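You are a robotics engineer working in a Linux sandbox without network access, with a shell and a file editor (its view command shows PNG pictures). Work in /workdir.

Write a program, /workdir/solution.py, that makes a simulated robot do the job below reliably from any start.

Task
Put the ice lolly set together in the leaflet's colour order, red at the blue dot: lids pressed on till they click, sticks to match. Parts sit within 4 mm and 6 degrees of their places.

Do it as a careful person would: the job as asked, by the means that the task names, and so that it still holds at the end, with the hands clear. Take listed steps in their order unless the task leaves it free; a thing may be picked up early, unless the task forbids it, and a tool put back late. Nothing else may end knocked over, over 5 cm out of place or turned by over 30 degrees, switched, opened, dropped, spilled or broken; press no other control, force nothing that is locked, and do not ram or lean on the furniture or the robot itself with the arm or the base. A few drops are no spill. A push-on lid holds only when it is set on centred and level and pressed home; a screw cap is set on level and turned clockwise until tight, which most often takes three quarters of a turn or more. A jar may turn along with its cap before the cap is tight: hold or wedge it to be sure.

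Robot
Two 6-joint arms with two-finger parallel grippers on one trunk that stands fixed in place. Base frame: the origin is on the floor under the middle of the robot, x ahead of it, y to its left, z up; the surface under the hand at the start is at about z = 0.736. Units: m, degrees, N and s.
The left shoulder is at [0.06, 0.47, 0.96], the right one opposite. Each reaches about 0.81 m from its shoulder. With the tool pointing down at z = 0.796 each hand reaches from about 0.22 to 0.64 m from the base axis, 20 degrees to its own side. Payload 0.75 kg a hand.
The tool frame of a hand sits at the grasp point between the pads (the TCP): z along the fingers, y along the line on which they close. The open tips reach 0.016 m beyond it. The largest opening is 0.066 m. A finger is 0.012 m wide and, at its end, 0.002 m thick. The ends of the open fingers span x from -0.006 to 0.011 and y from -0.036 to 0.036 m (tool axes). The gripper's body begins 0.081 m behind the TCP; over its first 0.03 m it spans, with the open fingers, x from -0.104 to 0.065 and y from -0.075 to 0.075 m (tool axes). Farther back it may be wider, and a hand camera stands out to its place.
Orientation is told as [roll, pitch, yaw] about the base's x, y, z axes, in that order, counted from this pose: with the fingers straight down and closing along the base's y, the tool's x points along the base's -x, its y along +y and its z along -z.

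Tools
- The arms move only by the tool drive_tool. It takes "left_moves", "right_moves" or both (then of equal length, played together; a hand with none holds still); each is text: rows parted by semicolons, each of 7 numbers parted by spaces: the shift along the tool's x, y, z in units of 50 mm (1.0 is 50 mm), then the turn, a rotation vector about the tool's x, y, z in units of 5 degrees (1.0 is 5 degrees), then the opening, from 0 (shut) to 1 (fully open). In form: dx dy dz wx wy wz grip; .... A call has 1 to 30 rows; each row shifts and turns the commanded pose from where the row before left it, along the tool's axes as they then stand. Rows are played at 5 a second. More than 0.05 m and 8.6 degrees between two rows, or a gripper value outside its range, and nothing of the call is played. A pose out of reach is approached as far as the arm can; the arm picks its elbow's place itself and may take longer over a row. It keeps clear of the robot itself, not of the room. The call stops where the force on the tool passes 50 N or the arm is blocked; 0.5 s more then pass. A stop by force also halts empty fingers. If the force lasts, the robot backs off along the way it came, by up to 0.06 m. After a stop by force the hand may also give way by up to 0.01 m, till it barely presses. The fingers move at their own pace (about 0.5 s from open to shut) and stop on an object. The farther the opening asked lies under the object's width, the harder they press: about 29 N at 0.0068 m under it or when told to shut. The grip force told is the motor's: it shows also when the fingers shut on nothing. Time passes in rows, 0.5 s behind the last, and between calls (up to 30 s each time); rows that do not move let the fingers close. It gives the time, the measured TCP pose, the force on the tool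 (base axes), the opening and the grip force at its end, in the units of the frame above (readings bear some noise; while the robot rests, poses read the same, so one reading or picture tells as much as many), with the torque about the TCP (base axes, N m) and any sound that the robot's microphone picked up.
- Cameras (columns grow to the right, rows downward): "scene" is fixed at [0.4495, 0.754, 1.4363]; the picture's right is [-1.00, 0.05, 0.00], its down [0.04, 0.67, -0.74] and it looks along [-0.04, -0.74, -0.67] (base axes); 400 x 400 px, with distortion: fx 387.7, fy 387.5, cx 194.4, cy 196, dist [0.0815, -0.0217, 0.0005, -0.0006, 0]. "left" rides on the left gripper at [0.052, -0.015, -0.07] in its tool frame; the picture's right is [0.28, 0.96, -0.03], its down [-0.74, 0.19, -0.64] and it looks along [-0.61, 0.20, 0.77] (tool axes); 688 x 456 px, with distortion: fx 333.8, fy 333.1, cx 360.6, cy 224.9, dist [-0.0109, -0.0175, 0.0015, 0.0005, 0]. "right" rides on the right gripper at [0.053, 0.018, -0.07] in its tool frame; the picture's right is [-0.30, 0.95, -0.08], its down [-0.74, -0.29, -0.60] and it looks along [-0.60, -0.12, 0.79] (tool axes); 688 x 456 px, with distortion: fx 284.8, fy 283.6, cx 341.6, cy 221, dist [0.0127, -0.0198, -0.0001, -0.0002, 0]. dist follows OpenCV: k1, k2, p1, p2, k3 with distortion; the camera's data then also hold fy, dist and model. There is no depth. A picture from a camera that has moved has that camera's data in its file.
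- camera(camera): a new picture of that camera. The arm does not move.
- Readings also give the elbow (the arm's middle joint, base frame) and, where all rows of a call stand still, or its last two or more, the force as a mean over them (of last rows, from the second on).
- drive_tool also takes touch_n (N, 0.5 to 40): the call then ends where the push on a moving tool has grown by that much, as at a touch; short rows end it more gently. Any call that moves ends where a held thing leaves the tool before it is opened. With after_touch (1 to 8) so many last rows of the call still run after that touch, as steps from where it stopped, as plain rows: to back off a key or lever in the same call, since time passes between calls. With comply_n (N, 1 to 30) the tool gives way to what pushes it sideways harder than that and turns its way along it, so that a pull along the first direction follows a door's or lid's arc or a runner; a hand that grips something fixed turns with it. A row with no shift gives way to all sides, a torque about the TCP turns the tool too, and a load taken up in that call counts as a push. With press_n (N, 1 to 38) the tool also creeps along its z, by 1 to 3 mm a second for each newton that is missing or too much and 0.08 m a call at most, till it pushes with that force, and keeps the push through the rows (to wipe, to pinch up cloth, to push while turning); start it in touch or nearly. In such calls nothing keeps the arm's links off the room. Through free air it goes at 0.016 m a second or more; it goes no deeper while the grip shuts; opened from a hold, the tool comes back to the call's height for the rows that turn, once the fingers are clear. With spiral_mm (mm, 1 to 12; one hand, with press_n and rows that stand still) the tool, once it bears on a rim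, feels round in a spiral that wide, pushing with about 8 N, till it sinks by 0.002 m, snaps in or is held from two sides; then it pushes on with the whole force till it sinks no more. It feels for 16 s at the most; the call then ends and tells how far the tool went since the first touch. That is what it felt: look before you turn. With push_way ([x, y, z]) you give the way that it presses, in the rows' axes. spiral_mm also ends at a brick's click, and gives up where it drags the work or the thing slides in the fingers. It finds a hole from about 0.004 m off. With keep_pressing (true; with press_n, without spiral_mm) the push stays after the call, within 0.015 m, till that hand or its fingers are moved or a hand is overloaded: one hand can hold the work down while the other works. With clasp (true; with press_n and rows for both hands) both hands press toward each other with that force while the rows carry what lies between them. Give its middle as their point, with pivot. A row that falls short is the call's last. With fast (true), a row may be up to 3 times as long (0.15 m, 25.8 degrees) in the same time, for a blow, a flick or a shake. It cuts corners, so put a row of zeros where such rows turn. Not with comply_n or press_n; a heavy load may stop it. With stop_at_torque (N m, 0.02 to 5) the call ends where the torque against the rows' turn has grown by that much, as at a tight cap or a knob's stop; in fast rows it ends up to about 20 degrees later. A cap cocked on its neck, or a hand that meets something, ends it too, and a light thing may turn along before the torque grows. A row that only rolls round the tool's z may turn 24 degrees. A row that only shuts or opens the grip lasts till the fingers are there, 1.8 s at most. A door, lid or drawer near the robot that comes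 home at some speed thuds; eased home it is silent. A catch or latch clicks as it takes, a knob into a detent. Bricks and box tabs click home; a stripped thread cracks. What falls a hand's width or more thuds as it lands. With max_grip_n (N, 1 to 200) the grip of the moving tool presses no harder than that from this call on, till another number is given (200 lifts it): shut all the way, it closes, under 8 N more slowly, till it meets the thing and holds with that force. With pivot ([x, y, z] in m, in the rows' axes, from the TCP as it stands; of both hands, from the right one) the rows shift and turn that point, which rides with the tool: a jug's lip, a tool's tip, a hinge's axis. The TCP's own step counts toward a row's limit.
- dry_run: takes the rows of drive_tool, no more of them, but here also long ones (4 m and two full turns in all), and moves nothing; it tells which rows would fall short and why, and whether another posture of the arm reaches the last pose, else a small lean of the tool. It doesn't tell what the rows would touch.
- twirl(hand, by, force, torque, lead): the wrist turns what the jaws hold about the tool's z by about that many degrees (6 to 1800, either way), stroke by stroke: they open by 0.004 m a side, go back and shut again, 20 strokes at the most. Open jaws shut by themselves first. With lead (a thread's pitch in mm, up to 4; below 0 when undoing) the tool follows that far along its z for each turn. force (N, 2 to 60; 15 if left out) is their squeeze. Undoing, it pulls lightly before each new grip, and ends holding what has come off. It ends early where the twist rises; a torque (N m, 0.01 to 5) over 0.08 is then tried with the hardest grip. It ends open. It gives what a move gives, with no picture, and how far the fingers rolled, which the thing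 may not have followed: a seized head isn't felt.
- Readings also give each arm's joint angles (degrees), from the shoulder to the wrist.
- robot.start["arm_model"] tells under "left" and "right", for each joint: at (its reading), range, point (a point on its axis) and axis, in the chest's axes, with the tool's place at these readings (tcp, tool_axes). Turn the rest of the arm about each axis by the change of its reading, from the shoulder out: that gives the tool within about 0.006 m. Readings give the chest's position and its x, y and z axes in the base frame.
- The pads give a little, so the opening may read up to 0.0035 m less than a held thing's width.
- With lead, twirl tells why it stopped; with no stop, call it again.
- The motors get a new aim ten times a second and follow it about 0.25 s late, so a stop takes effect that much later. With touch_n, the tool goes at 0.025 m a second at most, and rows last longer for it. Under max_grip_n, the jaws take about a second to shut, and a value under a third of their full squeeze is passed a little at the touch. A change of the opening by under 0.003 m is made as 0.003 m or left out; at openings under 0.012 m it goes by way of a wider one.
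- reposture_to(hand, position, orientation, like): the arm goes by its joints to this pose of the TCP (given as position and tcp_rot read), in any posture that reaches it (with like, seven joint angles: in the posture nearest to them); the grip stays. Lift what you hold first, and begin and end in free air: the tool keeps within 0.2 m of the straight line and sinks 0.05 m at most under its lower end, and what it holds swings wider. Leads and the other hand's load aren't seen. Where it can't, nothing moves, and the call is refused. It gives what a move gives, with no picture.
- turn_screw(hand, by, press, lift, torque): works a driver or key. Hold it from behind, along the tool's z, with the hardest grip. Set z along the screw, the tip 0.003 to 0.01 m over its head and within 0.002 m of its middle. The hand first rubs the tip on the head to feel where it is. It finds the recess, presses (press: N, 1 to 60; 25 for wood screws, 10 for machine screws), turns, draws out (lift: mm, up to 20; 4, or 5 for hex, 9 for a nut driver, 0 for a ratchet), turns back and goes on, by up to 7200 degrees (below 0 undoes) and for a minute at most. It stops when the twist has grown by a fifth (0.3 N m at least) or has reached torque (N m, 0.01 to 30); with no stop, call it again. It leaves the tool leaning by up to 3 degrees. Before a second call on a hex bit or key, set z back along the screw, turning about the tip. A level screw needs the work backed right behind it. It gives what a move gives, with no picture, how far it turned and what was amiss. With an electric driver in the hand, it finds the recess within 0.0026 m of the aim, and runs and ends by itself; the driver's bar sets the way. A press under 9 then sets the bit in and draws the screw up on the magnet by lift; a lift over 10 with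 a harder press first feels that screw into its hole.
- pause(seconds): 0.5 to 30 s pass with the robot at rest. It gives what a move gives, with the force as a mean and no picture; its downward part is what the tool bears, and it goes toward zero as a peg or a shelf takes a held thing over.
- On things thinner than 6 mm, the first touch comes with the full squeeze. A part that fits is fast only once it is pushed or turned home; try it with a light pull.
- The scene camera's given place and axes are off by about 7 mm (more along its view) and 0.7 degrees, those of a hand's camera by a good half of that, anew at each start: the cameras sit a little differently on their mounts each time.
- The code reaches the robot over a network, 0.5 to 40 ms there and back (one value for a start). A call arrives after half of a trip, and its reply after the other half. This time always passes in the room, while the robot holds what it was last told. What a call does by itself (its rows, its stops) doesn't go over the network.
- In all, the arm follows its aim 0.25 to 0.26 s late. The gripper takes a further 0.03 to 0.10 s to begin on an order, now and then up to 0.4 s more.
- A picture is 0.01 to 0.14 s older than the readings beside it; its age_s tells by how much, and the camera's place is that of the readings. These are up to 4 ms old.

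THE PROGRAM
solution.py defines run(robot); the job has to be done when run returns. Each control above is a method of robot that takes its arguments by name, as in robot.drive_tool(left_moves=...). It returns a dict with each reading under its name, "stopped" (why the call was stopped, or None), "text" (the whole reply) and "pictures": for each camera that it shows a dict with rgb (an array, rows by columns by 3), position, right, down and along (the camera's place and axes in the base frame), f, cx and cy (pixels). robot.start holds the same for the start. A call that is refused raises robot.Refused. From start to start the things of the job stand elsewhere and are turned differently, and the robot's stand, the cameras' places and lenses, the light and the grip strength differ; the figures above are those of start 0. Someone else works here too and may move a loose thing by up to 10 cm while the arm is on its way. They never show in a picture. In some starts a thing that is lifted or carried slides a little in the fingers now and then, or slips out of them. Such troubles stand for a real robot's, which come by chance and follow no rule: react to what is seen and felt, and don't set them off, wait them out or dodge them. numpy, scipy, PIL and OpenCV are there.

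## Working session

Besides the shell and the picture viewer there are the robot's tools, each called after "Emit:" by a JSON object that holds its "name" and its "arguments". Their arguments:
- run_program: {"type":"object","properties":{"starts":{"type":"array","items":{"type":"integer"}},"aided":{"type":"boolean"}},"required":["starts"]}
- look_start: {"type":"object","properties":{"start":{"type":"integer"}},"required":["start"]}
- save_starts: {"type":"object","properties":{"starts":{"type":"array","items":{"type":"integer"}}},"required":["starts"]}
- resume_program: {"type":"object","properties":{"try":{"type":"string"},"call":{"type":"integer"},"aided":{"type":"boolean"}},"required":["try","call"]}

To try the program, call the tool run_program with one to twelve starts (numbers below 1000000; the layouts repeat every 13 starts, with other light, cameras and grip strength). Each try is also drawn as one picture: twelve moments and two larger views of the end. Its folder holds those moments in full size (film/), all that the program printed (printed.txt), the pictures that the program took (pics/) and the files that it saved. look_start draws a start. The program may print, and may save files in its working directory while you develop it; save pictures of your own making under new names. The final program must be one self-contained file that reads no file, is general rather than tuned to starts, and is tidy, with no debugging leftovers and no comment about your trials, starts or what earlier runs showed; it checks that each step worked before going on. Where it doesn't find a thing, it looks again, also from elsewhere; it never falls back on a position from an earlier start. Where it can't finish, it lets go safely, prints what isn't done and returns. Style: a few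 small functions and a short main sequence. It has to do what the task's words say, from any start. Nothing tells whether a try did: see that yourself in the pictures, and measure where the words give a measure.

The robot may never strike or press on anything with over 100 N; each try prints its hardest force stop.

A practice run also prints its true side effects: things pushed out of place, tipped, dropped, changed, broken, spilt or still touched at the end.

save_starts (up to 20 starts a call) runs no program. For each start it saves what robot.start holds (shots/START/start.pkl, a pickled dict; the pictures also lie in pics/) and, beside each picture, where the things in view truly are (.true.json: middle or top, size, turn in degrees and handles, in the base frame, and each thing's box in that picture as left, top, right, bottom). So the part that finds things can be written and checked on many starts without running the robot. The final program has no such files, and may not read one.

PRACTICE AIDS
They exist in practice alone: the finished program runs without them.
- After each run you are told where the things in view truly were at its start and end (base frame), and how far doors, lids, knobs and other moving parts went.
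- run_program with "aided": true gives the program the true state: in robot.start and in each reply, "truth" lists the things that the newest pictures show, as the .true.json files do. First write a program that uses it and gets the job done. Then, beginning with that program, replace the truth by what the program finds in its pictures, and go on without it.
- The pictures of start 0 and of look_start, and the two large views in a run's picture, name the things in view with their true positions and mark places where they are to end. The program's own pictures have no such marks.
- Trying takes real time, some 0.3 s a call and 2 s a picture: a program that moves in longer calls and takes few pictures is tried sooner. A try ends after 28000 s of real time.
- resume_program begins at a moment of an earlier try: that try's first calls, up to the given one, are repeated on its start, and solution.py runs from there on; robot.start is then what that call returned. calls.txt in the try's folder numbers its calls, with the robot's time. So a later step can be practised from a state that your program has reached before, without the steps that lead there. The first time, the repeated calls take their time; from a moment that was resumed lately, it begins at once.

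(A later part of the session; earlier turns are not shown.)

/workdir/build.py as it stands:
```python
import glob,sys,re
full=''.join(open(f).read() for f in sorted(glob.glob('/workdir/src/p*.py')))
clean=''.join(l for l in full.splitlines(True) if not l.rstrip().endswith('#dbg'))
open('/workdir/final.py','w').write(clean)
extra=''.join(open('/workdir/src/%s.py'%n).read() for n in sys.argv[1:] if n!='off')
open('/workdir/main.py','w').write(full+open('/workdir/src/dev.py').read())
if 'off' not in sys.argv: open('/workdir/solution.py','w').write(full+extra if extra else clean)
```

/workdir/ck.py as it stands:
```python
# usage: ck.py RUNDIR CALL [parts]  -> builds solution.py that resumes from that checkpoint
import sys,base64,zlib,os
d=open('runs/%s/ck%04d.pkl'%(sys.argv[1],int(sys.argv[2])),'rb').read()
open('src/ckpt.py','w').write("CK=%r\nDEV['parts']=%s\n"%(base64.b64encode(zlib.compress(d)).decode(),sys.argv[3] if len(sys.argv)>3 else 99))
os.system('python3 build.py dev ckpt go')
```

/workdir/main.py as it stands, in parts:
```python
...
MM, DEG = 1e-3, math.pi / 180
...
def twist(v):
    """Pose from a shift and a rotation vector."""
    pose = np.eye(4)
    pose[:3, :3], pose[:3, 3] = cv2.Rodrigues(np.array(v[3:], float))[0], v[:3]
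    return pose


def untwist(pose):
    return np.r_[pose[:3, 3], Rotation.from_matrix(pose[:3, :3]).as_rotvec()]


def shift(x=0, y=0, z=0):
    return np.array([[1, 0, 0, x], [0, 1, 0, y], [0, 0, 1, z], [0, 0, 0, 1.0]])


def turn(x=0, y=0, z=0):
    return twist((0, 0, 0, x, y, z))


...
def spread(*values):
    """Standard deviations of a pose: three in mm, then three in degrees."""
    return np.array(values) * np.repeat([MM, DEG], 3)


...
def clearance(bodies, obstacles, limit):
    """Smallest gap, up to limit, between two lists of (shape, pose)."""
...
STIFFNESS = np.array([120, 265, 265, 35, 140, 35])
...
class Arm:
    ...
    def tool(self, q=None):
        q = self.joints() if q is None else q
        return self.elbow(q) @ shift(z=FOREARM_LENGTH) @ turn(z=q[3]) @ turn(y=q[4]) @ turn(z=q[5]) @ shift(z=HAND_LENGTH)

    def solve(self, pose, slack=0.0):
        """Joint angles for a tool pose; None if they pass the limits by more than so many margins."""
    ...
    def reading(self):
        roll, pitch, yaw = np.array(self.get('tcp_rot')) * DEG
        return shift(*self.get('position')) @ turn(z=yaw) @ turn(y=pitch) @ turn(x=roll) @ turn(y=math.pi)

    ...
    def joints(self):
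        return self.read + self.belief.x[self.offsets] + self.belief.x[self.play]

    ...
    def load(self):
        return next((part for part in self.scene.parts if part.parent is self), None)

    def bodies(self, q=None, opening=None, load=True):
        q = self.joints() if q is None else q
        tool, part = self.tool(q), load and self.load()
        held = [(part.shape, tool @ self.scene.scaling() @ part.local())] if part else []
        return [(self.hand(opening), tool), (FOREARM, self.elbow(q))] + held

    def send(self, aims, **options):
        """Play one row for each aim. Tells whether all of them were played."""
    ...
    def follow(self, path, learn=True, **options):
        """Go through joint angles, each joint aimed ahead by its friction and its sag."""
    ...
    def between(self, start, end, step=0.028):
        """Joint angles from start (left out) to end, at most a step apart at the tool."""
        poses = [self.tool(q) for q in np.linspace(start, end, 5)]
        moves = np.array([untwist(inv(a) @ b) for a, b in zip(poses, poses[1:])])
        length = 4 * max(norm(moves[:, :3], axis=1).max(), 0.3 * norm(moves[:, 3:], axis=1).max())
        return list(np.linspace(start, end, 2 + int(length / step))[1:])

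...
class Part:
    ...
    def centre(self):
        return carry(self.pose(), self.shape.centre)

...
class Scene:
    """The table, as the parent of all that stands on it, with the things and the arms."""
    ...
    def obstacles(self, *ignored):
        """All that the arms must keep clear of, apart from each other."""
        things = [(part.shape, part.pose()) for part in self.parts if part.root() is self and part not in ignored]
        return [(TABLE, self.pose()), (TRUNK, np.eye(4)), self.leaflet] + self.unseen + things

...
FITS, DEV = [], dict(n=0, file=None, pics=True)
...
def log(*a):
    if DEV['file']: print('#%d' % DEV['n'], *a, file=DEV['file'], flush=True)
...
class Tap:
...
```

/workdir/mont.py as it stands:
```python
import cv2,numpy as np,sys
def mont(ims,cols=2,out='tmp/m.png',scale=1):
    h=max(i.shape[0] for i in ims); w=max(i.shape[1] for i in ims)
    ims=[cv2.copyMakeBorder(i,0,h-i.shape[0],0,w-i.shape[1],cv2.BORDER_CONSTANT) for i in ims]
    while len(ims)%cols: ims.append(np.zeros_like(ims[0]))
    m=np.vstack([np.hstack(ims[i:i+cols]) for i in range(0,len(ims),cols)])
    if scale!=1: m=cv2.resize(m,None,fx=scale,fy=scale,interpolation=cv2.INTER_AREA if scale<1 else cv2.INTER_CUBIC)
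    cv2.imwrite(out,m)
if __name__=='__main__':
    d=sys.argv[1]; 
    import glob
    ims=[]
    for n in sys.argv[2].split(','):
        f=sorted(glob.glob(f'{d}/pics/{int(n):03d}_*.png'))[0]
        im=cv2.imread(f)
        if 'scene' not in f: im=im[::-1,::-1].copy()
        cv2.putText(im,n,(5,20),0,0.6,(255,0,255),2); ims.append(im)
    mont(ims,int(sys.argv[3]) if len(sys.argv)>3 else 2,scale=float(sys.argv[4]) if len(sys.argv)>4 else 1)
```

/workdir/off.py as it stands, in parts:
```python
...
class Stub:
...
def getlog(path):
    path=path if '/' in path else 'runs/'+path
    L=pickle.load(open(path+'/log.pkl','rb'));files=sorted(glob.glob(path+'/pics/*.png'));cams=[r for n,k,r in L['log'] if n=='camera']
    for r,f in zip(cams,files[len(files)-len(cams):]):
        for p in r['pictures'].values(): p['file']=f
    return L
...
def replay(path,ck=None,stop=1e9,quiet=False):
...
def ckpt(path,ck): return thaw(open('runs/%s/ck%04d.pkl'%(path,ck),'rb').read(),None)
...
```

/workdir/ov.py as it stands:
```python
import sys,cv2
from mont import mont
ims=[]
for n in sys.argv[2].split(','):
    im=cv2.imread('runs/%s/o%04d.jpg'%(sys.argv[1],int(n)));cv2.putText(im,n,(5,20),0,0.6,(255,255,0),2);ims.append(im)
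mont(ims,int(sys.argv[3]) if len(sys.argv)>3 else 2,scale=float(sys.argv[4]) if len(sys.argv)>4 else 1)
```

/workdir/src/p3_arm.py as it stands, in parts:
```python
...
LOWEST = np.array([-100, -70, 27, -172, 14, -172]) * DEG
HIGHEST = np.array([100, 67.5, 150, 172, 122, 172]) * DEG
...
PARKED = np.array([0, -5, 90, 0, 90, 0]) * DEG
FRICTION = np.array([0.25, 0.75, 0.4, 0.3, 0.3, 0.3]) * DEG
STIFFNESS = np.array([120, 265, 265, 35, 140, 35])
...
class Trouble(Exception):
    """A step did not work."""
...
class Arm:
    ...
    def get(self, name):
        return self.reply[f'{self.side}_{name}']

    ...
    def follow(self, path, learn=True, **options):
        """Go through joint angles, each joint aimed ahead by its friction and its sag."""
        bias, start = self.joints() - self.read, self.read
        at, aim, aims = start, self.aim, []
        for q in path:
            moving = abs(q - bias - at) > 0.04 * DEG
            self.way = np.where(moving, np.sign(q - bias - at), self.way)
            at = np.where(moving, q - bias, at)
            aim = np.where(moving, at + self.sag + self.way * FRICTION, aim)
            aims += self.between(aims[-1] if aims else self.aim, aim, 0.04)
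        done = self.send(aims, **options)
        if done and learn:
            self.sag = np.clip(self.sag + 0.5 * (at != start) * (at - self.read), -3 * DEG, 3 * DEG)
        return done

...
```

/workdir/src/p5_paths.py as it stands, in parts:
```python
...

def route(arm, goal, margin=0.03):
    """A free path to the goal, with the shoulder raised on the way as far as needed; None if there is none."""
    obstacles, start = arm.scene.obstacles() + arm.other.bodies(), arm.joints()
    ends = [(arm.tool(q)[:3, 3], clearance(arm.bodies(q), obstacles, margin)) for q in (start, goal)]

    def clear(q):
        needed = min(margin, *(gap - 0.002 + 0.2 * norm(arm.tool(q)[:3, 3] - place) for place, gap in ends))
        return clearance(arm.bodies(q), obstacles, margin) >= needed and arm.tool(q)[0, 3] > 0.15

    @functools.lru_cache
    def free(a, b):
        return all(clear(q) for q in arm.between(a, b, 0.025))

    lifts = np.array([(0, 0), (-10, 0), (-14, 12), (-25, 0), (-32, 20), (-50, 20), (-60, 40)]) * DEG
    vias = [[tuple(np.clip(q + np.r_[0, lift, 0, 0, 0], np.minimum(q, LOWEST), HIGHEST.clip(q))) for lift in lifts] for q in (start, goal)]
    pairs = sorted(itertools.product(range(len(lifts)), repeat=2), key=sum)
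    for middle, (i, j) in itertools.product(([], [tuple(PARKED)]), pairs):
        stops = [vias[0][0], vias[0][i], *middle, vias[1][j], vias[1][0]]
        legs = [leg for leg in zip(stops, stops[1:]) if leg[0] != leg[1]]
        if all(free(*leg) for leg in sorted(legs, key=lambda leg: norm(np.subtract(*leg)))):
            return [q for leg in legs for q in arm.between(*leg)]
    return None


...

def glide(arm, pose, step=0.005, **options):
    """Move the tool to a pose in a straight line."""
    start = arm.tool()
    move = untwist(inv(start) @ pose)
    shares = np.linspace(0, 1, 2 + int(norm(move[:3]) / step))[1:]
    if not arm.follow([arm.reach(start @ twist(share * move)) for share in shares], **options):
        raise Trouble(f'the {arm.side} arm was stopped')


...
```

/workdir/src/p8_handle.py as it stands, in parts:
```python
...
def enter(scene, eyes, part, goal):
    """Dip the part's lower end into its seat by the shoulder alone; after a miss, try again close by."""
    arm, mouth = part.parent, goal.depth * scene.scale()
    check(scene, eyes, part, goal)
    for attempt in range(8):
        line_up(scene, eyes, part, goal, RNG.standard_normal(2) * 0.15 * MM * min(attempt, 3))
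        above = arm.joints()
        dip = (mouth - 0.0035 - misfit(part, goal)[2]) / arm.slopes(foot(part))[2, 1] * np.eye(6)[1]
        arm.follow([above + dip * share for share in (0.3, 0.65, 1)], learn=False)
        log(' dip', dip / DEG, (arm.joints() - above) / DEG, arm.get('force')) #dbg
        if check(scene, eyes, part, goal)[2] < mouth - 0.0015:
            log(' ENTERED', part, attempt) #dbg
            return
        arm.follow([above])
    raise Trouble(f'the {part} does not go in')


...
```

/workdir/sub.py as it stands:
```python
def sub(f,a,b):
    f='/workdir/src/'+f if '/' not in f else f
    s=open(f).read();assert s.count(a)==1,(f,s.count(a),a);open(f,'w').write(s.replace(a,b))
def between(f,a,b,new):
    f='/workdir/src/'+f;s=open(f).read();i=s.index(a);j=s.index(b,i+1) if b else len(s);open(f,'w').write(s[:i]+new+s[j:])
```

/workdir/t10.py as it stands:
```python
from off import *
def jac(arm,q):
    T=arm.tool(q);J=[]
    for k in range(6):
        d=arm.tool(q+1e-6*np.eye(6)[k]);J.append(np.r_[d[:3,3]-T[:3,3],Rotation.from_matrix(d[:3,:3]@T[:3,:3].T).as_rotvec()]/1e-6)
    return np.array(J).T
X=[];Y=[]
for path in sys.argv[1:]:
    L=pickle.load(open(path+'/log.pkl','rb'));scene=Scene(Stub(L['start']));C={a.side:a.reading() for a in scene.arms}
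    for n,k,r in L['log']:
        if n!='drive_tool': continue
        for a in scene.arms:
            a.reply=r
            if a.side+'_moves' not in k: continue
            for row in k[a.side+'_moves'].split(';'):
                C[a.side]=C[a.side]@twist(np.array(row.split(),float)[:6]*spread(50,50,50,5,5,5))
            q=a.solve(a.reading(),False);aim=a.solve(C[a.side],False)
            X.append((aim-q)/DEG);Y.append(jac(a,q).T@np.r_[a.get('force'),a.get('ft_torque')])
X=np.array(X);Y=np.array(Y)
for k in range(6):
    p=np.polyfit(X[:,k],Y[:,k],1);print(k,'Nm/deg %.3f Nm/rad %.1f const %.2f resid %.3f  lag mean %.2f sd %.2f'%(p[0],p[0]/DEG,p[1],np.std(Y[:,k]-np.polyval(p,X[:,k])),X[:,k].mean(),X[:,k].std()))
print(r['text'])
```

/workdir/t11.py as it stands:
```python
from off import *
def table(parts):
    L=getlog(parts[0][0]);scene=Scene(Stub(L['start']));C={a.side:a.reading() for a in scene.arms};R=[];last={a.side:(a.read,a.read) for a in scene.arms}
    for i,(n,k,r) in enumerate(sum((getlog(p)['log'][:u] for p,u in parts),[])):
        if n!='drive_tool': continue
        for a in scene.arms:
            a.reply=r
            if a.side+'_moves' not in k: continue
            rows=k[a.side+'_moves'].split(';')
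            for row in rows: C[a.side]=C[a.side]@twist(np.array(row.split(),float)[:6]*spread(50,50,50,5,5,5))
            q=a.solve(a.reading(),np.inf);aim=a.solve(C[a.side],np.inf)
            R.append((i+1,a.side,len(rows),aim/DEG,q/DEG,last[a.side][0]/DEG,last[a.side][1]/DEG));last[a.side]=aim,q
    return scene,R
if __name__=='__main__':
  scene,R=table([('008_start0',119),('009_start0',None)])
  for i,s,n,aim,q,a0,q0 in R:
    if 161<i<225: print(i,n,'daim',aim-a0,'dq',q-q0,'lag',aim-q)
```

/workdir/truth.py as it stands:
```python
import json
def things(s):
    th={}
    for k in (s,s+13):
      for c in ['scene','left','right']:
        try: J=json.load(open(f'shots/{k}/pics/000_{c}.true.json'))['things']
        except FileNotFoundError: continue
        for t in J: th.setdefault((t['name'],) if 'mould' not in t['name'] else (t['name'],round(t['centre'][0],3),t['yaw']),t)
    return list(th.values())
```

```bash
cd /workdir && cat > src/exp_noise.py <<'EOF'
def run(robot):
    tap=Tap(robot); scene=Scene(tap); arm=scene.arms[1]; out={}
    q0=np.array([20,35,65,0,70,0])*DEG
    arm.follow(arm.between(arm.joints(),q0))
    def series(name,step,rows,n=12,tail=0,**kw):
        R=[];d=np.array([1,0,0,0,0,1])*DEG
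        arm.send([arm.aim+d*np.sign(step)*0.8]*2)
        for k in range(n):
            a=[arm.aim+d*step*(i+1) for i in range(rows)]
            arm.send(a+a[-1:]*tail,**kw);R.append((arm.aim-arm.read)/DEG)
        out[name]=np.array(R);print(name,np.diff(R,axis=0).std(0)/1.41,np.mean(R,0)[[0,5]])
    series('1x.002',.002,1);series('1x.02',.02,1);series('1x.1',.1,1);series('1x.5',.5,1)
    series('10x.02',-.02,10,10);series('5x.1',-.1,5);series('1x.5 tail',-.5,1,tail=3);series('1x.5 touch',.5,1,touch_n=30)
    series('1x.5 comply',-.5,1,comply_n=30)
    for step in (.5,-.1):
      R=[];aim=arm.aim
      for k in range(12):
        aim=aim+np.array([1,0,0,0,0,1])*DEG*(step if k else np.sign(step));T=arm.tool(aim)
        y,p,r=Rotation.from_matrix((T@turn(y=-math.pi))[:3,:3]).as_euler('ZYX',degrees=True)
        try: rep=tap.reposture_to(hand='right',position=T[:3,3].tolist(),orientation=[r,p,y])
        except robot.Refused as e: print(e);break
        arm.reply=rep;R.append((aim-arm.solve(arm.reading(),np.inf))/DEG)
      print('reposture',step,np.diff(R,axis=0).std(0)/1.41,np.mean(R,0),rep['t']);out['rep%s'%step]=np.array(R)
    pickle.dump(out,open('noise.pkl','wb'))
EOF
python3 build.py dev exp_noise
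```

```text
(no output)
```

Emit:
{"name": "run_program", "arguments": {"starts": [0], "aided": true}}

```text
start 0: the program ran to its end; ended at 139 s after 140 calls; force stops 0; side effects: none; picture: runs/010_start0/film.png
truly, at the start (base frame, m): lolly stand middle [0.361, 0.069, 0.763], turned -76.0 degrees; lolly mould middle [0.496, 0.402, 0.782], turned -5.0 degrees; red lolly stick middle [0.548, 0.163, 0.802], turned -91.0 degrees; lolly mould middle [0.576, 0.262, 0.782], turned 148.0 degrees; yellow lolly stick middle [0.546, 0.057, 0.802], turned -91.0 degrees; lolly mould middle [0.395, 0.359, 0.782], turned -9.0 degrees; green lolly stick middle [0.545, 0.004, 0.802], turned -91.0 degrees; lolly mould middle [0.481, 0.313, 0.782], turned 172.0 degrees; blue lolly stick middle [0.547, 0.11, 0.802], turned -91.0 degrees; red drip lid middle [0.505, -0.21, 0.745], turned 46.0 degrees; yellow drip lid middle [0.301, -0.084, 0.745], turned -168.0 degrees; green drip lid middle [0.376, -0.219, 0.745], turned -9.0 degrees; blue drip lid middle [0.556, -0.083, 0.745], turned 3.0 degrees; stick holder middle [0.545, 0.083, 0.757], turned -91.0 degrees
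truly, at the end (base frame, m): lolly stand middle [0.361, 0.069, 0.763], turned -76.0 degrees; lolly mould middle [0.496, 0.402, 0.782], turned -5.0 degrees; red lolly stick middle [0.548, 0.163, 0.802], turned -91.0 degrees; lolly mould middle [0.576, 0.262, 0.782], turned 148.0 degrees; yellow lolly stick middle [0.546, 0.057, 0.802], turned -91.0 degrees; lolly mould middle [0.395, 0.359, 0.782], turned -9.0 degrees; green lolly stick middle [0.545, 0.004, 0.802], turned -91.0 degrees; lolly mould middle [0.481, 0.313, 0.782], turned 172.0 degrees; blue lolly stick middle [0.547, 0.11, 0.802], turned -91.0 degrees; red drip lid middle [0.505, -0.21, 0.745], turned 46.0 degrees; yellow drip lid middle [0.301, -0.084, 0.745], turned -168.0 degrees; green drip lid middle [0.376, -0.219, 0.745], turned -9.0 degrees; blue drip lid middle [0.556, -0.083, 0.745], turned 3.0 degrees; stick holder middle [0.545, 0.083, 0.757], turned -91.0 degrees; leaflet middle [0.774, 0.005, 0.872], turned -105.0 degrees
1x.002 [0.00 0.00 0.00 0.00 0.00 0.00] [0.19 0.51]
1x.02 [0.02 0.02 0.04 0.01 0.06 0.03] [0.16 0.40]
1x.1 [0.05 0.02 0.03 0.01 0.02 0.05] [0.16 0.27]
1x.5 [0.07 0.04 0.08 0.07 0.06 0.10] [0.18 0.34]
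10x.02 [0.04 0.02 0.05 0.03 0.07 0.04] [-0.06  0.15]
5x.1 [0.07 0.03 0.05 0.06 0.06 0.11] [0.26 0.46]
1x.5 tail [0.08 0.03 0.06 0.05 0.04 0.06] [0.38 0.54]
1x.5 touch [0.10 0.05 0.12 0.09 0.10 0.10] [0.43 0.53]
1x.5 comply [0.07 0.02 0.05 0.08 0.07 0.10] [0.46 0.62]
reposture 0.5 [0.06 0.03 0.05 0.10 0.05 0.09] [ 0.09 -0.56 -0.48 -0.00 -0.27  0.03] 130.0
reposture -0.1 [0.10 0.03 0.06 0.03 0.04 0.04] [-0.02 -0.52 -0.57 -0.09 -0.04  0.00] 138.6
```

```bash
cd /workdir && python3 -c "
import pickle,numpy as np
np.set_printoptions(linewidth=200)
o=pickle.load(open('runs/010_start0/noise.pkl','rb'))
for k,R in o.items():
    print(k.ljust(12),*[' '.join('%3d'%round(v*100) for v in R[:,j])+' |' for j in (0,5)],np.int32(R[-1,1:5]*100))
print(np.round(o['1x.002'][:,0]*1000))
"
cat > t12.py <<'EOF'
from t11 import *
scene,R=table([('008_start0',119),('009_start0',None)])
for side in ('left','right'):
  for j in (0,5):
    print(side,j,' '.join('%s%d'%('>' if aim[j]>a0[j] else '<',round(100*(aim-q)[j])) for i,s,n,aim,q,a0,q0 in R if s==side and n>5 and abs(aim-a0)[j]>5))
EOF
python3 t12.py
```

```text
1x.002        18  18  18  19  19  19  19  19  20  20  20  20 |  50  50  50  50  51  51  51  51  51  52  52  52 | [ -26   54  -81 -112]
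1x.02          9  11  13  15  17  18  20  21  22  15  17  19 |  41  43  45  36  38  39  41  42  43  36  38  40 | [-27  53 -71 -58]
1x.1          20  21  25  30  16  21  27  18  11   4  -3   1 |  34  34  38  43  28  33  38  29  21  13   5   9 | [-25  32 -52 -35]
1x.5          21  17  13   9   7  33  23  24  15  12  25  18 |  39  36  29  23  19  51  41  44  21  26  45  39 | [-37  10 -63   3]
10x.02       -11 -11 -12  -7 -12  -4  -7   5  -1  -3 |   3  11  11  13  10  15  13  27  22  21 | [-25 -64 -84  17]
5x.1          17  10  28  15  15  31  28  28  38  39  30  31 |  48  43  65  56  54  74  45  26  35  38  28  38 | [ -26  -82 -116    5]
1x.5 tail     32  43  41  50  34  47  41  42  33  38  21  33 |  47  58  54  62  48  60  63  63  55  50  43  45 | [-24 -86 -96  28]
1x.5 touch    40  38  47  32  32  42  21  55  50  47  47  63 |  56  53  54  40  37  45  32  65  68  56  53  76 | [ -33 -125 -102   64]
1x.5 comply   42  42  41  56  56  40  50  50  31  40  48  53 |  55  53  55  74  76  58  68  66  36  58  69  76 | [ -30 -122 -129   46]
rep0.5         4  20   8   3   5   1   3  20  16  12   8   7 |  14  14  -1  -8   2  -5 -15  15  12  10  -6   0 | [-60 -40   5 -23]
rep-0.1       48   0 -10 -13  -9 -10  -6  -6  -2  -3 -10  -4 | -20  -3  -3  -5   0  -1   4   4   8   8   1   8 | [-50 -62 -19   0]
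[181. 183. 185. 187. 189. 191. 193. 195. 197. 199. 201. 203.]
left 0 <23 <-11 >-18 <10 <16 >15 <-11 <-19 <-29 >-25 <-10 <3 >-24 <-26 >-60 <-22 <-5 >-25 <-24 >-22 <-31 >-35 <-35 >-14 >-10 >-9 <-61 <-24 <-25 >-22 >-85 <-35 <14 >-12 <7 >-21 <-11 >-6
left 5 <12 >14 >-5 <-13 <29 >1 <-56 <-50 >-42 >-42 >-20 >-26 <-95 <-47 >-26 <-90 >19 >-21 <-49 >-5 <-5 >-21 <-56 >-9 >2 <-88 <-92 <-45 >-78 >-13 >-119 <-71 <-112 >-32 >22 <-53 >20 <-67 >15 <-36
right 0 <57 >0 <-6 >26 <-3 <-25 <33 >15 <16 >17 <-12 <55 >-34 <-22 >-5 <-6 <-11 <8 >12 <9 <-5 <-17 >29 >-5 >4 >-16 <4 >-4 >-13 <87 >-46 <34
right 5 <53 >55 <-8 <-14 >53 >69 >-33 <22 >76 >90 <33 <-18 >64 <-8 >22 >-1 <33 >4 <-38 <-33 >25 >51 >-3 <11 <-48 <4 >88 >60 <12 <16 >14 >8 <8 >36 >-70 >82 <-41 >37
```

```bash
cd /workdir && cat > src/exp_noise.py <<'EOF'
def run(robot):
    tap=Tap(robot); scene=Scene(tap); arm=scene.arms[1]; out={}
    q0=np.array([20,30,60,0,80,0])*DEG
    arm.follow(arm.between(arm.joints(),q0))
    def series(name,d,step,rows,n=12,**kw):
        R=[];d=np.array(d)*DEG
        arm.send([arm.aim+np.array([1,0,0,0,0,1])*DEG*0.5]*2)
        for k in range(n):
            arm.send([arm.aim+d*step*(i+1) for i in range(rows)],**kw);R.append((arm.aim-arm.read)/DEG)
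        R=out[name]=np.array(R);print(name,*[' '.join('%d'%round(v*100) for v in R[:,j])+' |' for j in (0,5,4)])
    W=[1,0,0,0,0,1]
    series('30x.003',W,.088/30,30,10);series('15x.006',W,.088/15,15,10);series('8x.011',W,.088/8,8,12);series('4x.022',W,.088/4,4,14);series('1x.088',W,.088,1,14)
    series('roll',[0,0,0,0,0,1],.879,2,12)
    series('creep',W,0,1,8,press_n=2)
    pickle.dump(out,open('noise.pkl','wb'))
EOF
python3 build.py dev exp_noise
```

```text
(no output)
```

Emit:
{"name": "run_program", "arguments": {"starts": [0], "aided": true}}

```text
start 0: the program ran to its end; ended at 180 s after 88 calls; force stops 0; side effects: none; picture: runs/011_start0/film.png
truly, at the start (base frame, m): lolly stand middle [0.361, 0.069, 0.763], turned -76.0 degrees; lolly mould middle [0.496, 0.402, 0.782], turned -5.0 degrees; red lolly stick middle [0.548, 0.163, 0.802], turned -91.0 degrees; lolly mould middle [0.576, 0.262, 0.782], turned 148.0 degrees; yellow lolly stick middle [0.546, 0.057, 0.802], turned -91.0 degrees; lolly mould middle [0.395, 0.359, 0.782], turned -9.0 degrees; green lolly stick middle [0.545, 0.004, 0.802], turned -91.0 degrees; lolly mould middle [0.481, 0.313, 0.782], turned 172.0 degrees; blue lolly stick middle [0.547, 0.11, 0.802], turned -91.0 degrees; red drip lid middle [0.505, -0.21, 0.745], turned 46.0 degrees; yellow drip lid middle [0.301, -0.084, 0.745], turned -168.0 degrees; green drip lid middle [0.376, -0.219, 0.745], turned -9.0 degrees; blue drip lid middle [0.556, -0.083, 0.745], turned 3.0 degrees; stick holder middle [0.545, 0.083, 0.757], turned -91.0 degrees
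truly, at the end (base frame, m): lolly stand middle [0.361, 0.069, 0.763], turned -76.0 degrees; lolly mould middle [0.496, 0.402, 0.782], turned -5.0 degrees; red lolly stick middle [0.548, 0.163, 0.802], turned -91.0 degrees; lolly mould middle [0.576, 0.262, 0.782], turned 148.0 degrees; yellow lolly stick middle [0.546, 0.057, 0.802], turned -91.0 degrees; lolly mould middle [0.395, 0.359, 0.782], turned -9.0 degrees; green lolly stick middle [0.545, 0.004, 0.802], turned -91.0 degrees; lolly mould middle [0.481, 0.313, 0.782], turned 172.0 degrees; blue lolly stick middle [0.547, 0.11, 0.802], turned -91.0 degrees; red drip lid middle [0.505, -0.21, 0.745], turned 46.0 degrees; yellow drip lid middle [0.301, -0.084, 0.745], turned -168.0 degrees; green drip lid middle [0.376, -0.219, 0.745], turned -9.0 degrees; blue drip lid middle [0.556, -0.083, 0.745], turned 3.0 degrees; stick holder middle [0.545, 0.083, 0.757], turned -91.0 degrees; leaflet middle [0.774, 0.005, 0.872], turned -105.0 degrees
30x.003 48 57 66 75 84 92 101 110 119 126 | 42 51 60 69 78 86 95 104 113 120 | -45 -45 -45 -45 -45 -45 -45 -45 -45 -45 |
15x.006 116 107 87 84 75 65 45 49 35 40 | 109 100 89 77 68 57 36 40 26 31 | -19 -18 -39 -5 -3 -3 2 -18 -16 -17 |
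8x.011 25 33 36 32 27 23 31 38 29 32 24 20 | 23 32 24 19 14 10 19 25 15 19 21 7 | -20 -20 -18 -34 -37 -38 -29 -30 -42 -42 -42 -37 |
4x.022 13 22 25 22 19 27 28 33 27 24 20 17 20 28 | 9 18 20 17 14 22 13 17 11 8 4 11 12 10 | -39 -39 -41 -38 -46 -33 -53 -52 -47 -52 -54 -64 -66 -66 |
1x.088 44 32 36 36 29 34 31 24 22 25 33 27 35 44 | 30 18 24 24 17 22 19 11 11 4 12 15 13 22 | -28 -30 -27 -22 -20 -12 -13 -16 -6 -6 -4 -3 -3 -3 |
roll 17 16 15 13 15 16 15 17 18 21 24 24 | 26 42 41 25 25 47 51 52 50 53 19 59 | -65 -44 -19 -35 -15 -66 -48 -28 -55 -53 -48 -51 |
creep 45 45 41 46 45 42 45 42 | 59 60 56 52 52 49 53 49 | -66 -37 -46 -18 -14 5 31 37 |
```

```bash
cd /workdir && cat > t12.py <<'EOF'
from off import *
parts=[('008_start0',119),('009_start0',None)]
L=getlog(parts[0][0]);LOG=sum((getlog(p)['log'][:u] for p,u in parts),[])
def table(pd,od,mode=0):
    scene=Scene(Stub(L['start']));C={a.side:a.reading() for a in scene.arms};R=[]
    for i,(n,k,r) in enumerate(LOG):
        if n!='drive_tool': continue
        for a in scene.arms:
            a.reply=r
            if a.side+'_moves' not in k: continue
            rows=k[a.side+'_moves'].split(';');Q=[]
            for row in rows:
                T=C[a.side]@twist(np.array(row.split(),float)[:6]*spread(50,50,50,5,5,5))
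                if mode==0 or row is rows[-1]:
                  T[:3,3]=T[:3,3].round(pd)
                  e=Rotation.from_matrix((T@turn(y=-math.pi))[:3,:3]).as_euler('ZYX',degrees=True).round(od)
                  T[:3,:3]=Rotation.from_euler('ZYX',e,degrees=True).as_matrix()@turn(y=math.pi)[:3,:3]
                C[a.side]=T;Q.append(a.solve(T,np.inf)/DEG)
            if len(rows)>5: R.append((a.side=='left',*(Q[-1]-a.solve(a.reading(),np.inf)/DEG),*(Q[-1]-Q[-5])))
    return np.array(R)
for pd,od,mode in [(9,9,0),(4,9,0),(4,3,0),(4,2,0),(4,1,0),(4,1,1),(4,2,1)]:
    R=table(pd,od,mode);o=[];f=[]
    for j in range(6):
        m=abs(R[:,7+j])>1.5;A=np.c_[R[m,0],1-R[m,0],np.sign(R[m,7+j])];c=np.linalg.lstsq(A,R[m,1+j])[0];o.append((R[m,1+j]-A@c).std());f.append(c[2])
    print(pd,od,mode,np.array(o),np.array(f))
EOF
python3 t12.py
```

```text
9 9 0 [0.25 0.39 0.43 0.49 0.31 0.34] [-0.06  0.61  0.44  0.11  0.24  0.20]
4 9 0 [0.25 0.39 0.48 0.50 0.31 0.37] [-0.06  0.61  0.44  0.10  0.25  0.21]
4 3 0 [0.25 0.39 0.46 0.51 0.30 0.37] [-0.06  0.61  0.43  0.10  0.24  0.21]
4 2 0 [0.27 0.41 0.49 0.51 0.35 0.38] [-0.05  0.61  0.41  0.10  0.24  0.20]
4 1 0 [0.32 0.87 1.54 0.95 1.00 0.95] [-0.07  0.64  0.29  0.07  0.07  0.23]
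4 1 1 [0.26 0.36 0.45 0.49 0.30 0.36] [-0.07  0.62  0.47  0.12  0.21  0.20]
4 2 1 [0.26 0.39 0.43 0.50 0.31 0.34] [-0.06  0.61  0.43  0.11  0.23  0.20]
```

```bash
cd /workdir && cat > t12.py <<'EOF'
from t11 import *
from t10 import jac
EOF
sed -i 's/^X=\[\];Y=\[\]/if __name__!="__main__": raise SystemExit/' t10.py; cat > t12.py <<'EOF'
from t11 import *
def jac(arm,q):
    T=arm.tool(q);J=[]
    for k in range(6):
        d=arm.tool(q+1e-6*np.eye(6)[k]);J.append(np.r_[d[:3,3]-T[:3,3],Rotation.from_matrix(d[:3,:3]@T[:3,:3].T).as_rotvec()]/1e-6)
    return np.array(J).T
parts=[('008_start0',119),('009_start0',None)];LOG=sum((getlog(p)['log'][:u] for p,u in parts),[])
scene,R=table(parts);arm=scene.arms[0]
for i,s,n,aim,q,a0,q0 in R:
    if 175<i<204:
        r=LOG[i-1][2];tau=-jac(arm,q*DEG).T@np.r_[r['left_force'],r['left_ft_torque']]
        e=untwist(arm.tool(aim*DEG)@inv(arm.tool(q*DEG)));A=turn(z=-q[0]*DEG)[:3,:3]
        k=[0,1,2,4];print(i,'da',(aim-a0)[k],'dq',(q-q0)[k],'lag',(aim-q)[k],'tau/K',(tau/STIFFNESS/DEG)[k],'xyz',A@(arm.tool(aim*DEG)-arm.tool(q*DEG))[:3,3]*1000,'%.1f'%(A@e[3:]/DEG)[1])
print(q)
EOF
python3 t12.py | sed 's/-0.00/  .  /g; s/ 0.00/  .  /g'
```

```text
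176 da [ 0.57 -0.26   .     .  ] dq [ 0.27 -0.10  0.14 -0.04] lag [-0.05 -2.19  1.24 -0.77] tau/K [ 0.42 -0.10  0.19  0.47] xyz [ 0.68 -0.97 16.48] -1.7
177 da [-0.60 -0.11   .     .  ] dq [-0.55 -0.47  0.20 -0.18] lag [-0.10 -1.83  1.04 -0.59] tau/K [-0.04  0.02  0.36  0.66] xyz [ 0.31 -1.54 13.70] -1.4
178 da [ 0.67  1.58   .     .  ] dq [ 0.63 -0.10  0.28 -0.32] lag [-0.06 -0.16  0.76 -0.28] tau/K [-0.21  0.04  0.01   .  ] xyz [-1.93 -1.27 -2.60] 0.3
179 da [-0.66  0.51 -0.91  0.76] dq [-0.59  0.21 -0.36  0.81] lag [-0.13  0.14  0.21 -0.33] tau/K [-0.01 -0.31 -0.46 -0.57] xyz [ 0.06 -1.97 -2.48] 0.0
180 da [ 0.65  0.32 -0.41   .  ] dq [ 0.43  0.49 -0.61  0.22] lag [ 0.08 -0.02  0.41 -0.55] tau/K [ 0.01 -0.25 -0.49 -0.68] xyz [ 0.25  0.10 -1.75] -0.2
181 da [-0.60  0.19 -0.31   .  ] dq [-0.39  0.12 -0.29  0.13] lag [-0.13  0.04  0.38 -0.67] tau/K [-0.15 -0.30 -0.52 -0.73] xyz [ 0.67 -2.43 -2.18] -0.3
182 da [ 0.57  0.14 -0.19   .  ] dq [ 0.31  0.01  0.04 -0.50] lag [ 0.13  0.17  0.15 -0.17] tau/K [ 0.18 -0.11 -0.24 -0.36] xyz [-0.26  0.30 -2.53] 0.1
183 da [-0.57   .    1.27   .  ] dq [-0.29  0.58 -0.26  0.66] lag [-0.16 -0.41  1.68 -0.84] tau/K [ 0.33 -0.04 -0.13 -0.20] xyz [-3.44 -2.86 -4.88] 0.4
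184 da [ 0.56 -1.68  0.28 -0.70] dq [ 0.38 -0.05  0.05 -0.28] lag [ 0.02 -2.04  1.90 -1.26] tau/K [0.14 0.06 0.11 0.13] xyz [-0.40 -0.46 11.31] -1.4
185 da [-0.56 -0.03   .     .  ] dq [-0.22  0.02 -0.06  0.04] lag [-0.32 -2.09  1.96 -1.29] tau/K [ 0.28 -0.22 -0.07  0.09] xyz [-0.47 -4.10 11.53] -1.4
186 da [  .   -0.14   .     .  ] dq [-0.04   .     .     .  ] lag [-0.28 -2.24  1.97 -1.30] tau/K [-0.06 -0.16 -0.01  0.14] xyz [-0.27 -3.74 13.04] -1.6
187 da [  .   -0.16   .     .  ] dq [  .   -0.01  0.02  0.31] lag [-0.29 -2.38  1.94 -1.60] tau/K [-0.19 -0.25 -0.06  0.15] xyz [ 1.05 -3.86 14.92] -2.0
188 da [  .   -0.45  0.28 -0.21] dq [ 0.02 -0.51  0.20 -0.59] lag [-0.31 -2.33  2.02 -1.22] tau/K [0.05 0.11 0.46 0.78] xyz [-0.72 -4.14 13.63] -1.5
189 da [  .     .     .     .  ] dq [  .   -0.06  0.04  0.02] lag [-0.30 -2.27  1.98 -1.24] tau/K [-0.21  0.14  0.47  0.76] xyz [-0.60 -4.11 13.21] -1.5
190 da [  .    1.64   .     .  ] dq [-0.02 -0.06  0.70 -0.52] lag [-0.28 -0.57  1.28 -0.73] tau/K [-0.10  0.14  0.22  0.26] xyz [-1.94 -3.80 -0.97] -0.0
191 da [  .   -1.75   .     .  ] dq [-0.01  0.02  0.05  0.06] lag [-0.27 -2.34  1.22 -0.79] tau/K [-0.25 -0.31 -0.14  0.04] xyz [ 1.02 -3.28 18.13] -1.9
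192 da [ 0.53 -0.11   .     .  ] dq [ 0.10 -0.20 -0.08  0.15] lag [ 0.16 -2.24  1.30 -0.93] tau/K [  .   -0.10  0.11  0.33] xyz [ 1.05  1.06 16.76] -1.9
193 da [  .    1.65 -0.38   .  ] dq [ 0.04 -0.01  0.03 -0.02] lag [ 0.13 -0.58  0.89 -0.92] tau/K [-0.22 -0.22 -0.33 -0.41] xyz [0.36 0.56 1.56] -0.6
194 da [-0.54  0.08 -0.09   .  ] dq [-0.09  0.02 -0.05  0.02] lag [-0.32 -0.52  0.85 -0.94] tau/K [-0.03  0.06   .   -0.09] xyz [ 0.50 -4.21  1.24] -0.6
197 da [  .    0.55   .     .  ] dq [-0.02 -0.03  0.10 -0.38] lag [-0.30  0.06  0.75 -0.56] tau/K [-0.25  0.08 -0.07 -0.20] xyz [-1.31 -3.83 -4.62] 0.2
200 da [  .     .    0.06  0.45] dq [-0.07  0.51 -0.46  0.86] lag [-0.24 -0.45  1.27 -0.98] tau/K [ 0.04  0.02  0.01 -0.02] xyz [-1.19 -2.14 -2.00] -0.2
201 da [ 0.63 -1.90 -0.53   .  ] dq [ 0.42 -0.76  0.22 -0.33] lag [-0.03 -1.59  0.51 -0.64] tau/K [-0.09 -0.01  0.27  0.51] xyz [ 2.29 -1.64 14.37] -1.7
202 da [-0.65  1.47   .     .  ] dq [-0.35 -0.06  0.62 -0.39] lag [-0.32 -0.06 -0.11 -0.25] tau/K [ 0.03 -0.14 -0.26 -0.35] xyz [ 1.35 -4.35  1.49] -0.4
203 da [ 0.61  0.03  0.58   .  ] dq [ 0.39  0.12 -0.35  0.46] lag [-0.11 -0.15  0.82 -0.71] tau/K [0.39 0.04 0.12 0.18] xyz [-0.74 -1.88 -2.76] -0.0
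[-0.71 -5.02 90.00  0.33 89.91  0.78]
```

```bash
cd /workdir
cat > t12.py <<'EOF'
from off import *
scene,F=replay('009_start0',344,quiet=True)
arm,goal=F['travel']['arm'],F['travel']['goal']
print(arm.joints()/DEG,goal/DEG,arm.tool(goal)[:3,3])
obs=scene.obstacles()+arm.other.bodies()
for q0 in (arm.joints(),goal):
  for d in (0,1,2,4,6,10):
    q=q0-np.eye(6)[1]*d*DEG
    print(d,[(i,round(clearance(arm.bodies(q),[o],.03)*1000)) for i,o in enumerate(obs) if clearance(arm.bodies(q),[o],.03)<.03])
for p in ckpt('009_start0',119).moulds: print(p.centre())
EOF
python3 t12.py
```

```text
ENDED Trouble('the left arm has no free way')
[-8.77 26.84 91.87 -0.21 65.73 -3.65] [-52.55  29.33  81.13   2.23  73.22  23.02] [0.35 0.10 0.89]
0 []
1 []
2 []
4 []
6 []
10 []
0 [(3, 19), (6, 23), (7, 25)]
1 [(3, 26), (6, 25), (7, 24)]
2 [(6, 27), (7, 22)]
4 [(7, 17)]
6 [(7, 26)]
10 []
[0.57 0.26 0.78]
[0.39 0.35 0.78]
[0.49 0.40 0.78]
[0.48 0.31 0.78]
```

```bash
cd /workdir && python3 - <<'EOF'
from sub import *
between('p5_paths.py','def route(','def glide(','''def raised(arm, q):
    """A posture and others that lie ever higher over it."""
    lifts = np.array([(-10, 0), (-14, 12), (-25, 0), (-32, 20), (-50, 20), (-60, 40)]) * DEG
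    straight = [arm.solve(shift(z=height) @ arm.tool(q)) for height in (0.04, 0.08)]
    swung = [np.clip(q + np.r_[0, lift, 0, 0, 0], np.minimum(q, LOWEST), np.maximum(q, HIGHEST)) for lift in lifts]
    return [tuple(via) for via in (q, *straight, *swung) if via is not None]


def route(arm, goal, margin=0.03):
    """A free path to the goal, with the hand raised on the way as far as needed; None if there is none."""
    obstacles, start = arm.scene.obstacles() + arm.other.bodies(), arm.joints()
    ends = [(arm.tool(q)[:3, 3], clearance(arm.bodies(q), obstacles, margin)) for q in (start, goal)]

    def clear(q):
        needed = min(margin, *(gap - 0.002 + 5 * margin * norm(arm.tool(q)[:3, 3] - place) for place, gap in ends))
        return clearance(arm.bodies(q), obstacles, margin) >= needed and arm.tool(q)[0, 3] > 0.15

    @functools.lru_cache
    def free(a, b):
        return all(clear(q) for q in arm.between(a, b, margin))

    up, down = raised(arm, start), raised(arm, goal)
    pairs = sorted(itertools.product(range(len(up)), range(len(down))), key=sum)
    for middle, (i, j) in itertools.product(([], [tuple(PARKED)]), pairs):
        stops = [up[0], up[i], *middle, down[j], down[0]]
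        legs = [leg for leg in zip(stops, stops[1:]) if leg[0] != leg[1]]
        if all(free(*leg) for leg in sorted(legs, key=lambda leg: norm(np.subtract(*leg)))):
            return [q for leg in legs for q in arm.between(*leg)]
    return None


def travel(arm, goal):
    """Go to the goal through free air; the other arm makes room if it has to."""
    if goal is None:
        raise Trouble(f'the {arm.side} arm cannot reach there')
    if abs(goal - arm.joints()).max() < 2 * DEG:
        return
    if clearance(arm.bodies(goal), arm.other.bodies(), 0.03) < 0.025 or not (path := route(arm, goal)):
        arm.other.follow(route(arm.other, PARKED) or [])
        path = route(arm, goal) or route(arm, goal, 0.018) or route(arm, goal, 0.008)
    if not (path and arm.follow(path)):
        raise Trouble(f'the {arm.side} arm has no free way')


''')
sub('p3_arm.py',"FRICTION = np.array([0.25, 0.75, 0.4, 0.3, 0.3, 0.3])","FRICTION = np.array([0.08, 0.8, 0.45, 0.12, 0.25, 0.2])")
sub('p3_arm.py',"            aim = np.where(moving, at + self.sag + self.way * FRICTION, aim)\n","            aim = np.where(moving, at + self.sag + self.way * FRICTION, at + self.sag if DEV.get('centre') else aim)\n")
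sub('p8_handle.py',"        arm.follow([above + dip * share for share in (0.3, 0.65, 1)], learn=False)\n","        DEV['centre'] = 1 #dbg\n        arm.follow([above + dip * share for share in (0.3, 0.65, 1)], learn=False)\n        DEV['centre'] = 0 #dbg\n")
EOF
python3 ck.py 009_start0 344
```

```text
(no output)
```

Emit:
{"name": "resume_program", "arguments": {"try": "009_start0", "call": 344}}

```text
start 0: the program ran to its end; ended at 689 s after 104 calls; force stops 0; side effects: wj lolly lid red is still touched; picture: runs/012_start0/film.png
truly, at the start (base frame, m): lolly stand middle [0.361, 0.069, 0.763], turned -76.0 degrees; lolly mould middle [0.496, 0.402, 0.782], turned -5.0 degrees; red lolly stick middle [0.548, 0.163, 0.802], turned -91.0 degrees; lolly mould middle [0.576, 0.262, 0.782], turned 148.0 degrees; yellow lolly stick middle [0.546, 0.057, 0.802], turned -91.0 degrees; lolly mould middle [0.395, 0.359, 0.782], turned -9.0 degrees; green lolly stick middle [0.545, 0.004, 0.802], turned -91.0 degrees; lolly mould middle [0.481, 0.313, 0.782], turned 172.0 degrees; blue lolly stick middle [0.547, 0.11, 0.802], turned -91.0 degrees; red drip lid middle [0.505, -0.21, 0.745], turned 46.0 degrees; yellow drip lid middle [0.301, -0.084, 0.745], turned -168.0 degrees; green drip lid middle [0.376, -0.219, 0.745], turned -9.0 degrees; blue drip lid middle [0.556, -0.083, 0.745], turned 3.0 degrees; stick holder middle [0.545, 0.083, 0.757], turned -91.0 degrees
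truly, at the end (base frame, m): lolly stand middle [0.362, 0.069, 0.763], turned -76.0 degrees; lolly mould middle [0.353, 0.106, 0.787], turned -76.0 degrees; red lolly stick middle [0.548, 0.163, 0.802], turned -91.0 degrees; lolly mould middle [0.388, -0.039, 0.787], turned 105.0 degrees; yellow lolly stick middle [0.546, 0.057, 0.802], turned -91.0 degrees; lolly mould middle [0.335, 0.177, 0.787], turned -76.0 degrees; green lolly stick middle [0.545, 0.004, 0.802], turned -91.0 degrees; lolly mould middle [0.371, 0.034, 0.787], turned 104.0 degrees; blue lolly stick middle [0.547, 0.11, 0.802], turned -91.0 degrees; red drip lid middle [0.334, 0.177, 0.843], turned 104.0 degrees; yellow drip lid middle [0.301, -0.084, 0.745], turned -168.0 degrees; green drip lid middle [0.376, -0.219, 0.745], turned -9.0 degrees; blue drip lid middle [0.556, -0.083, 0.745], turned 3.0 degrees; stick holder middle [0.545, 0.083, 0.757], turned -91.0 degrees
CRASH ^^^^^^^^^^^^^^^^^^^^^^^^^^^^^^^^^^^^^^^^^^^^^^^^^^
  File "solution.py", line 791, in settle
    raise Trouble(f'the {arm.side} arm does not settle')
<run_path>.Trouble: the right arm does not settle
```

```bash
cd /workdir; head -3 runs/009_start0/calls.txt; grep -v 'settle\|pic ' runs/012_start0/log.txt | cut -c1-160 | head -90
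```

```text
1 1.5 s drive_tool
2 3.0 s drive_tool
3 7.0 s drive_tool
#344 CHECKPOINT cpu 0 None None
#344 MOVE white mould ls-4 white stand
#350  at grasp [ 0.99 -0.88  1.54 -0.05 -0.09  0.08]
#351  width 0.0255 0.02688149097775744
#353  in hand [ 1.03 -0.01  1.80  0.81  0.06  0.21]
#355  observer at 0.27, cos 0.16
#357   nudged white mould
#357  misfit [-3.25  3.18 24.13  0.21  1.51 -0.02]
#373  misfit [ 1.87  0.60  4.08  0.26 -0.68  0.04]
#374  dip [0.00 0.92 0.00 0.00 0.00 0.00] [ 0.13  0.77 -0.02 -0.01 -0.19  0.09] [-1.5, 1.8, 0.3]
#376  misfit [ 0.72  0.98 -2.49  0.01 -0.33 -0.17]
#376  ENTERED white mould 0
#379  misfit [ -0.14   0.84 -47.22   0.21  -0.21   0.22]
#379  down [1.2, -1.0, 8.4]
#383  SITS white mould [-0.84 -1.35  1.29 -1.18  0.72  0.28]
#383 CHECKPOINT cpu 4 [ 8.48 13.00] [45.90 26.00]
#383 MOVE red lid rs+52 white mould
#392  at grasp [ 0.51  0.94  0.73  0.05  0.16 -0.20]
#393  width 0.0354 0.03598730163671863
#395   nudged red lid
#395  in hand [-0.10  0.07  1.14 -1.17  0.47 -0.35]
#398  observer at 0.22, cos -0.34
#400  misfit [-4.85 -0.34 16.79 -0.15  0.44  1.06]
#408  misfit [-0.19 -0.48  3.43  0.06 -0.40  0.42]
#448 Traceback (most recent call last):
  File "solution.py", line 1396, in run
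    try: _run(tap)
         ~~~~^^^^^
  File "solution.py", line 1323, in run
    assemble(scene, parts)
    ~~~~~~~~^^^^^^^^^^^^^^
  File "solution.py", line 1316, in assemble
    fit_part(scene, part)
    ~~~~~~~~^^^^^^^^^^^^^
  File "solution.py", line 1303, in fit_part
    place(scene, part, plan_move(scene, part, [held])[1])
    ~~~~~^^^^^^^^^^^^^^^^^^^^^^^^^^^^^^^^^^^^^^^^^^^^^^^^
  File "solution.py", line 1236, in place
    enter(scene, eyes, part, goal)
    ~~~~~^^^^^^^^^^^^^^^^^^^^^^^^^
  File "solution.py", line 1203, in enter
    line_up(scene, eyes, part, goal, RNG.standard_normal(2) * 0.15 * MM * min(attempt, 3))
    ~~~~~~~^^^^^^^^^^^^^^^^^^^^^^^^^^^^^^^^^^^^^^^^^^^^^^^^^^^^^^^^^^^^^^^^^^^^^^^^^^^^^^^
  File "solution.py", line 1193, in line_up
       ~~~~~~^^^^^^^^^^^^^^^^^^^^^^^^^^^^^^^^^^^^^^^^^^^^^^^^^^^^^^^^^^^^^^^^^^
```

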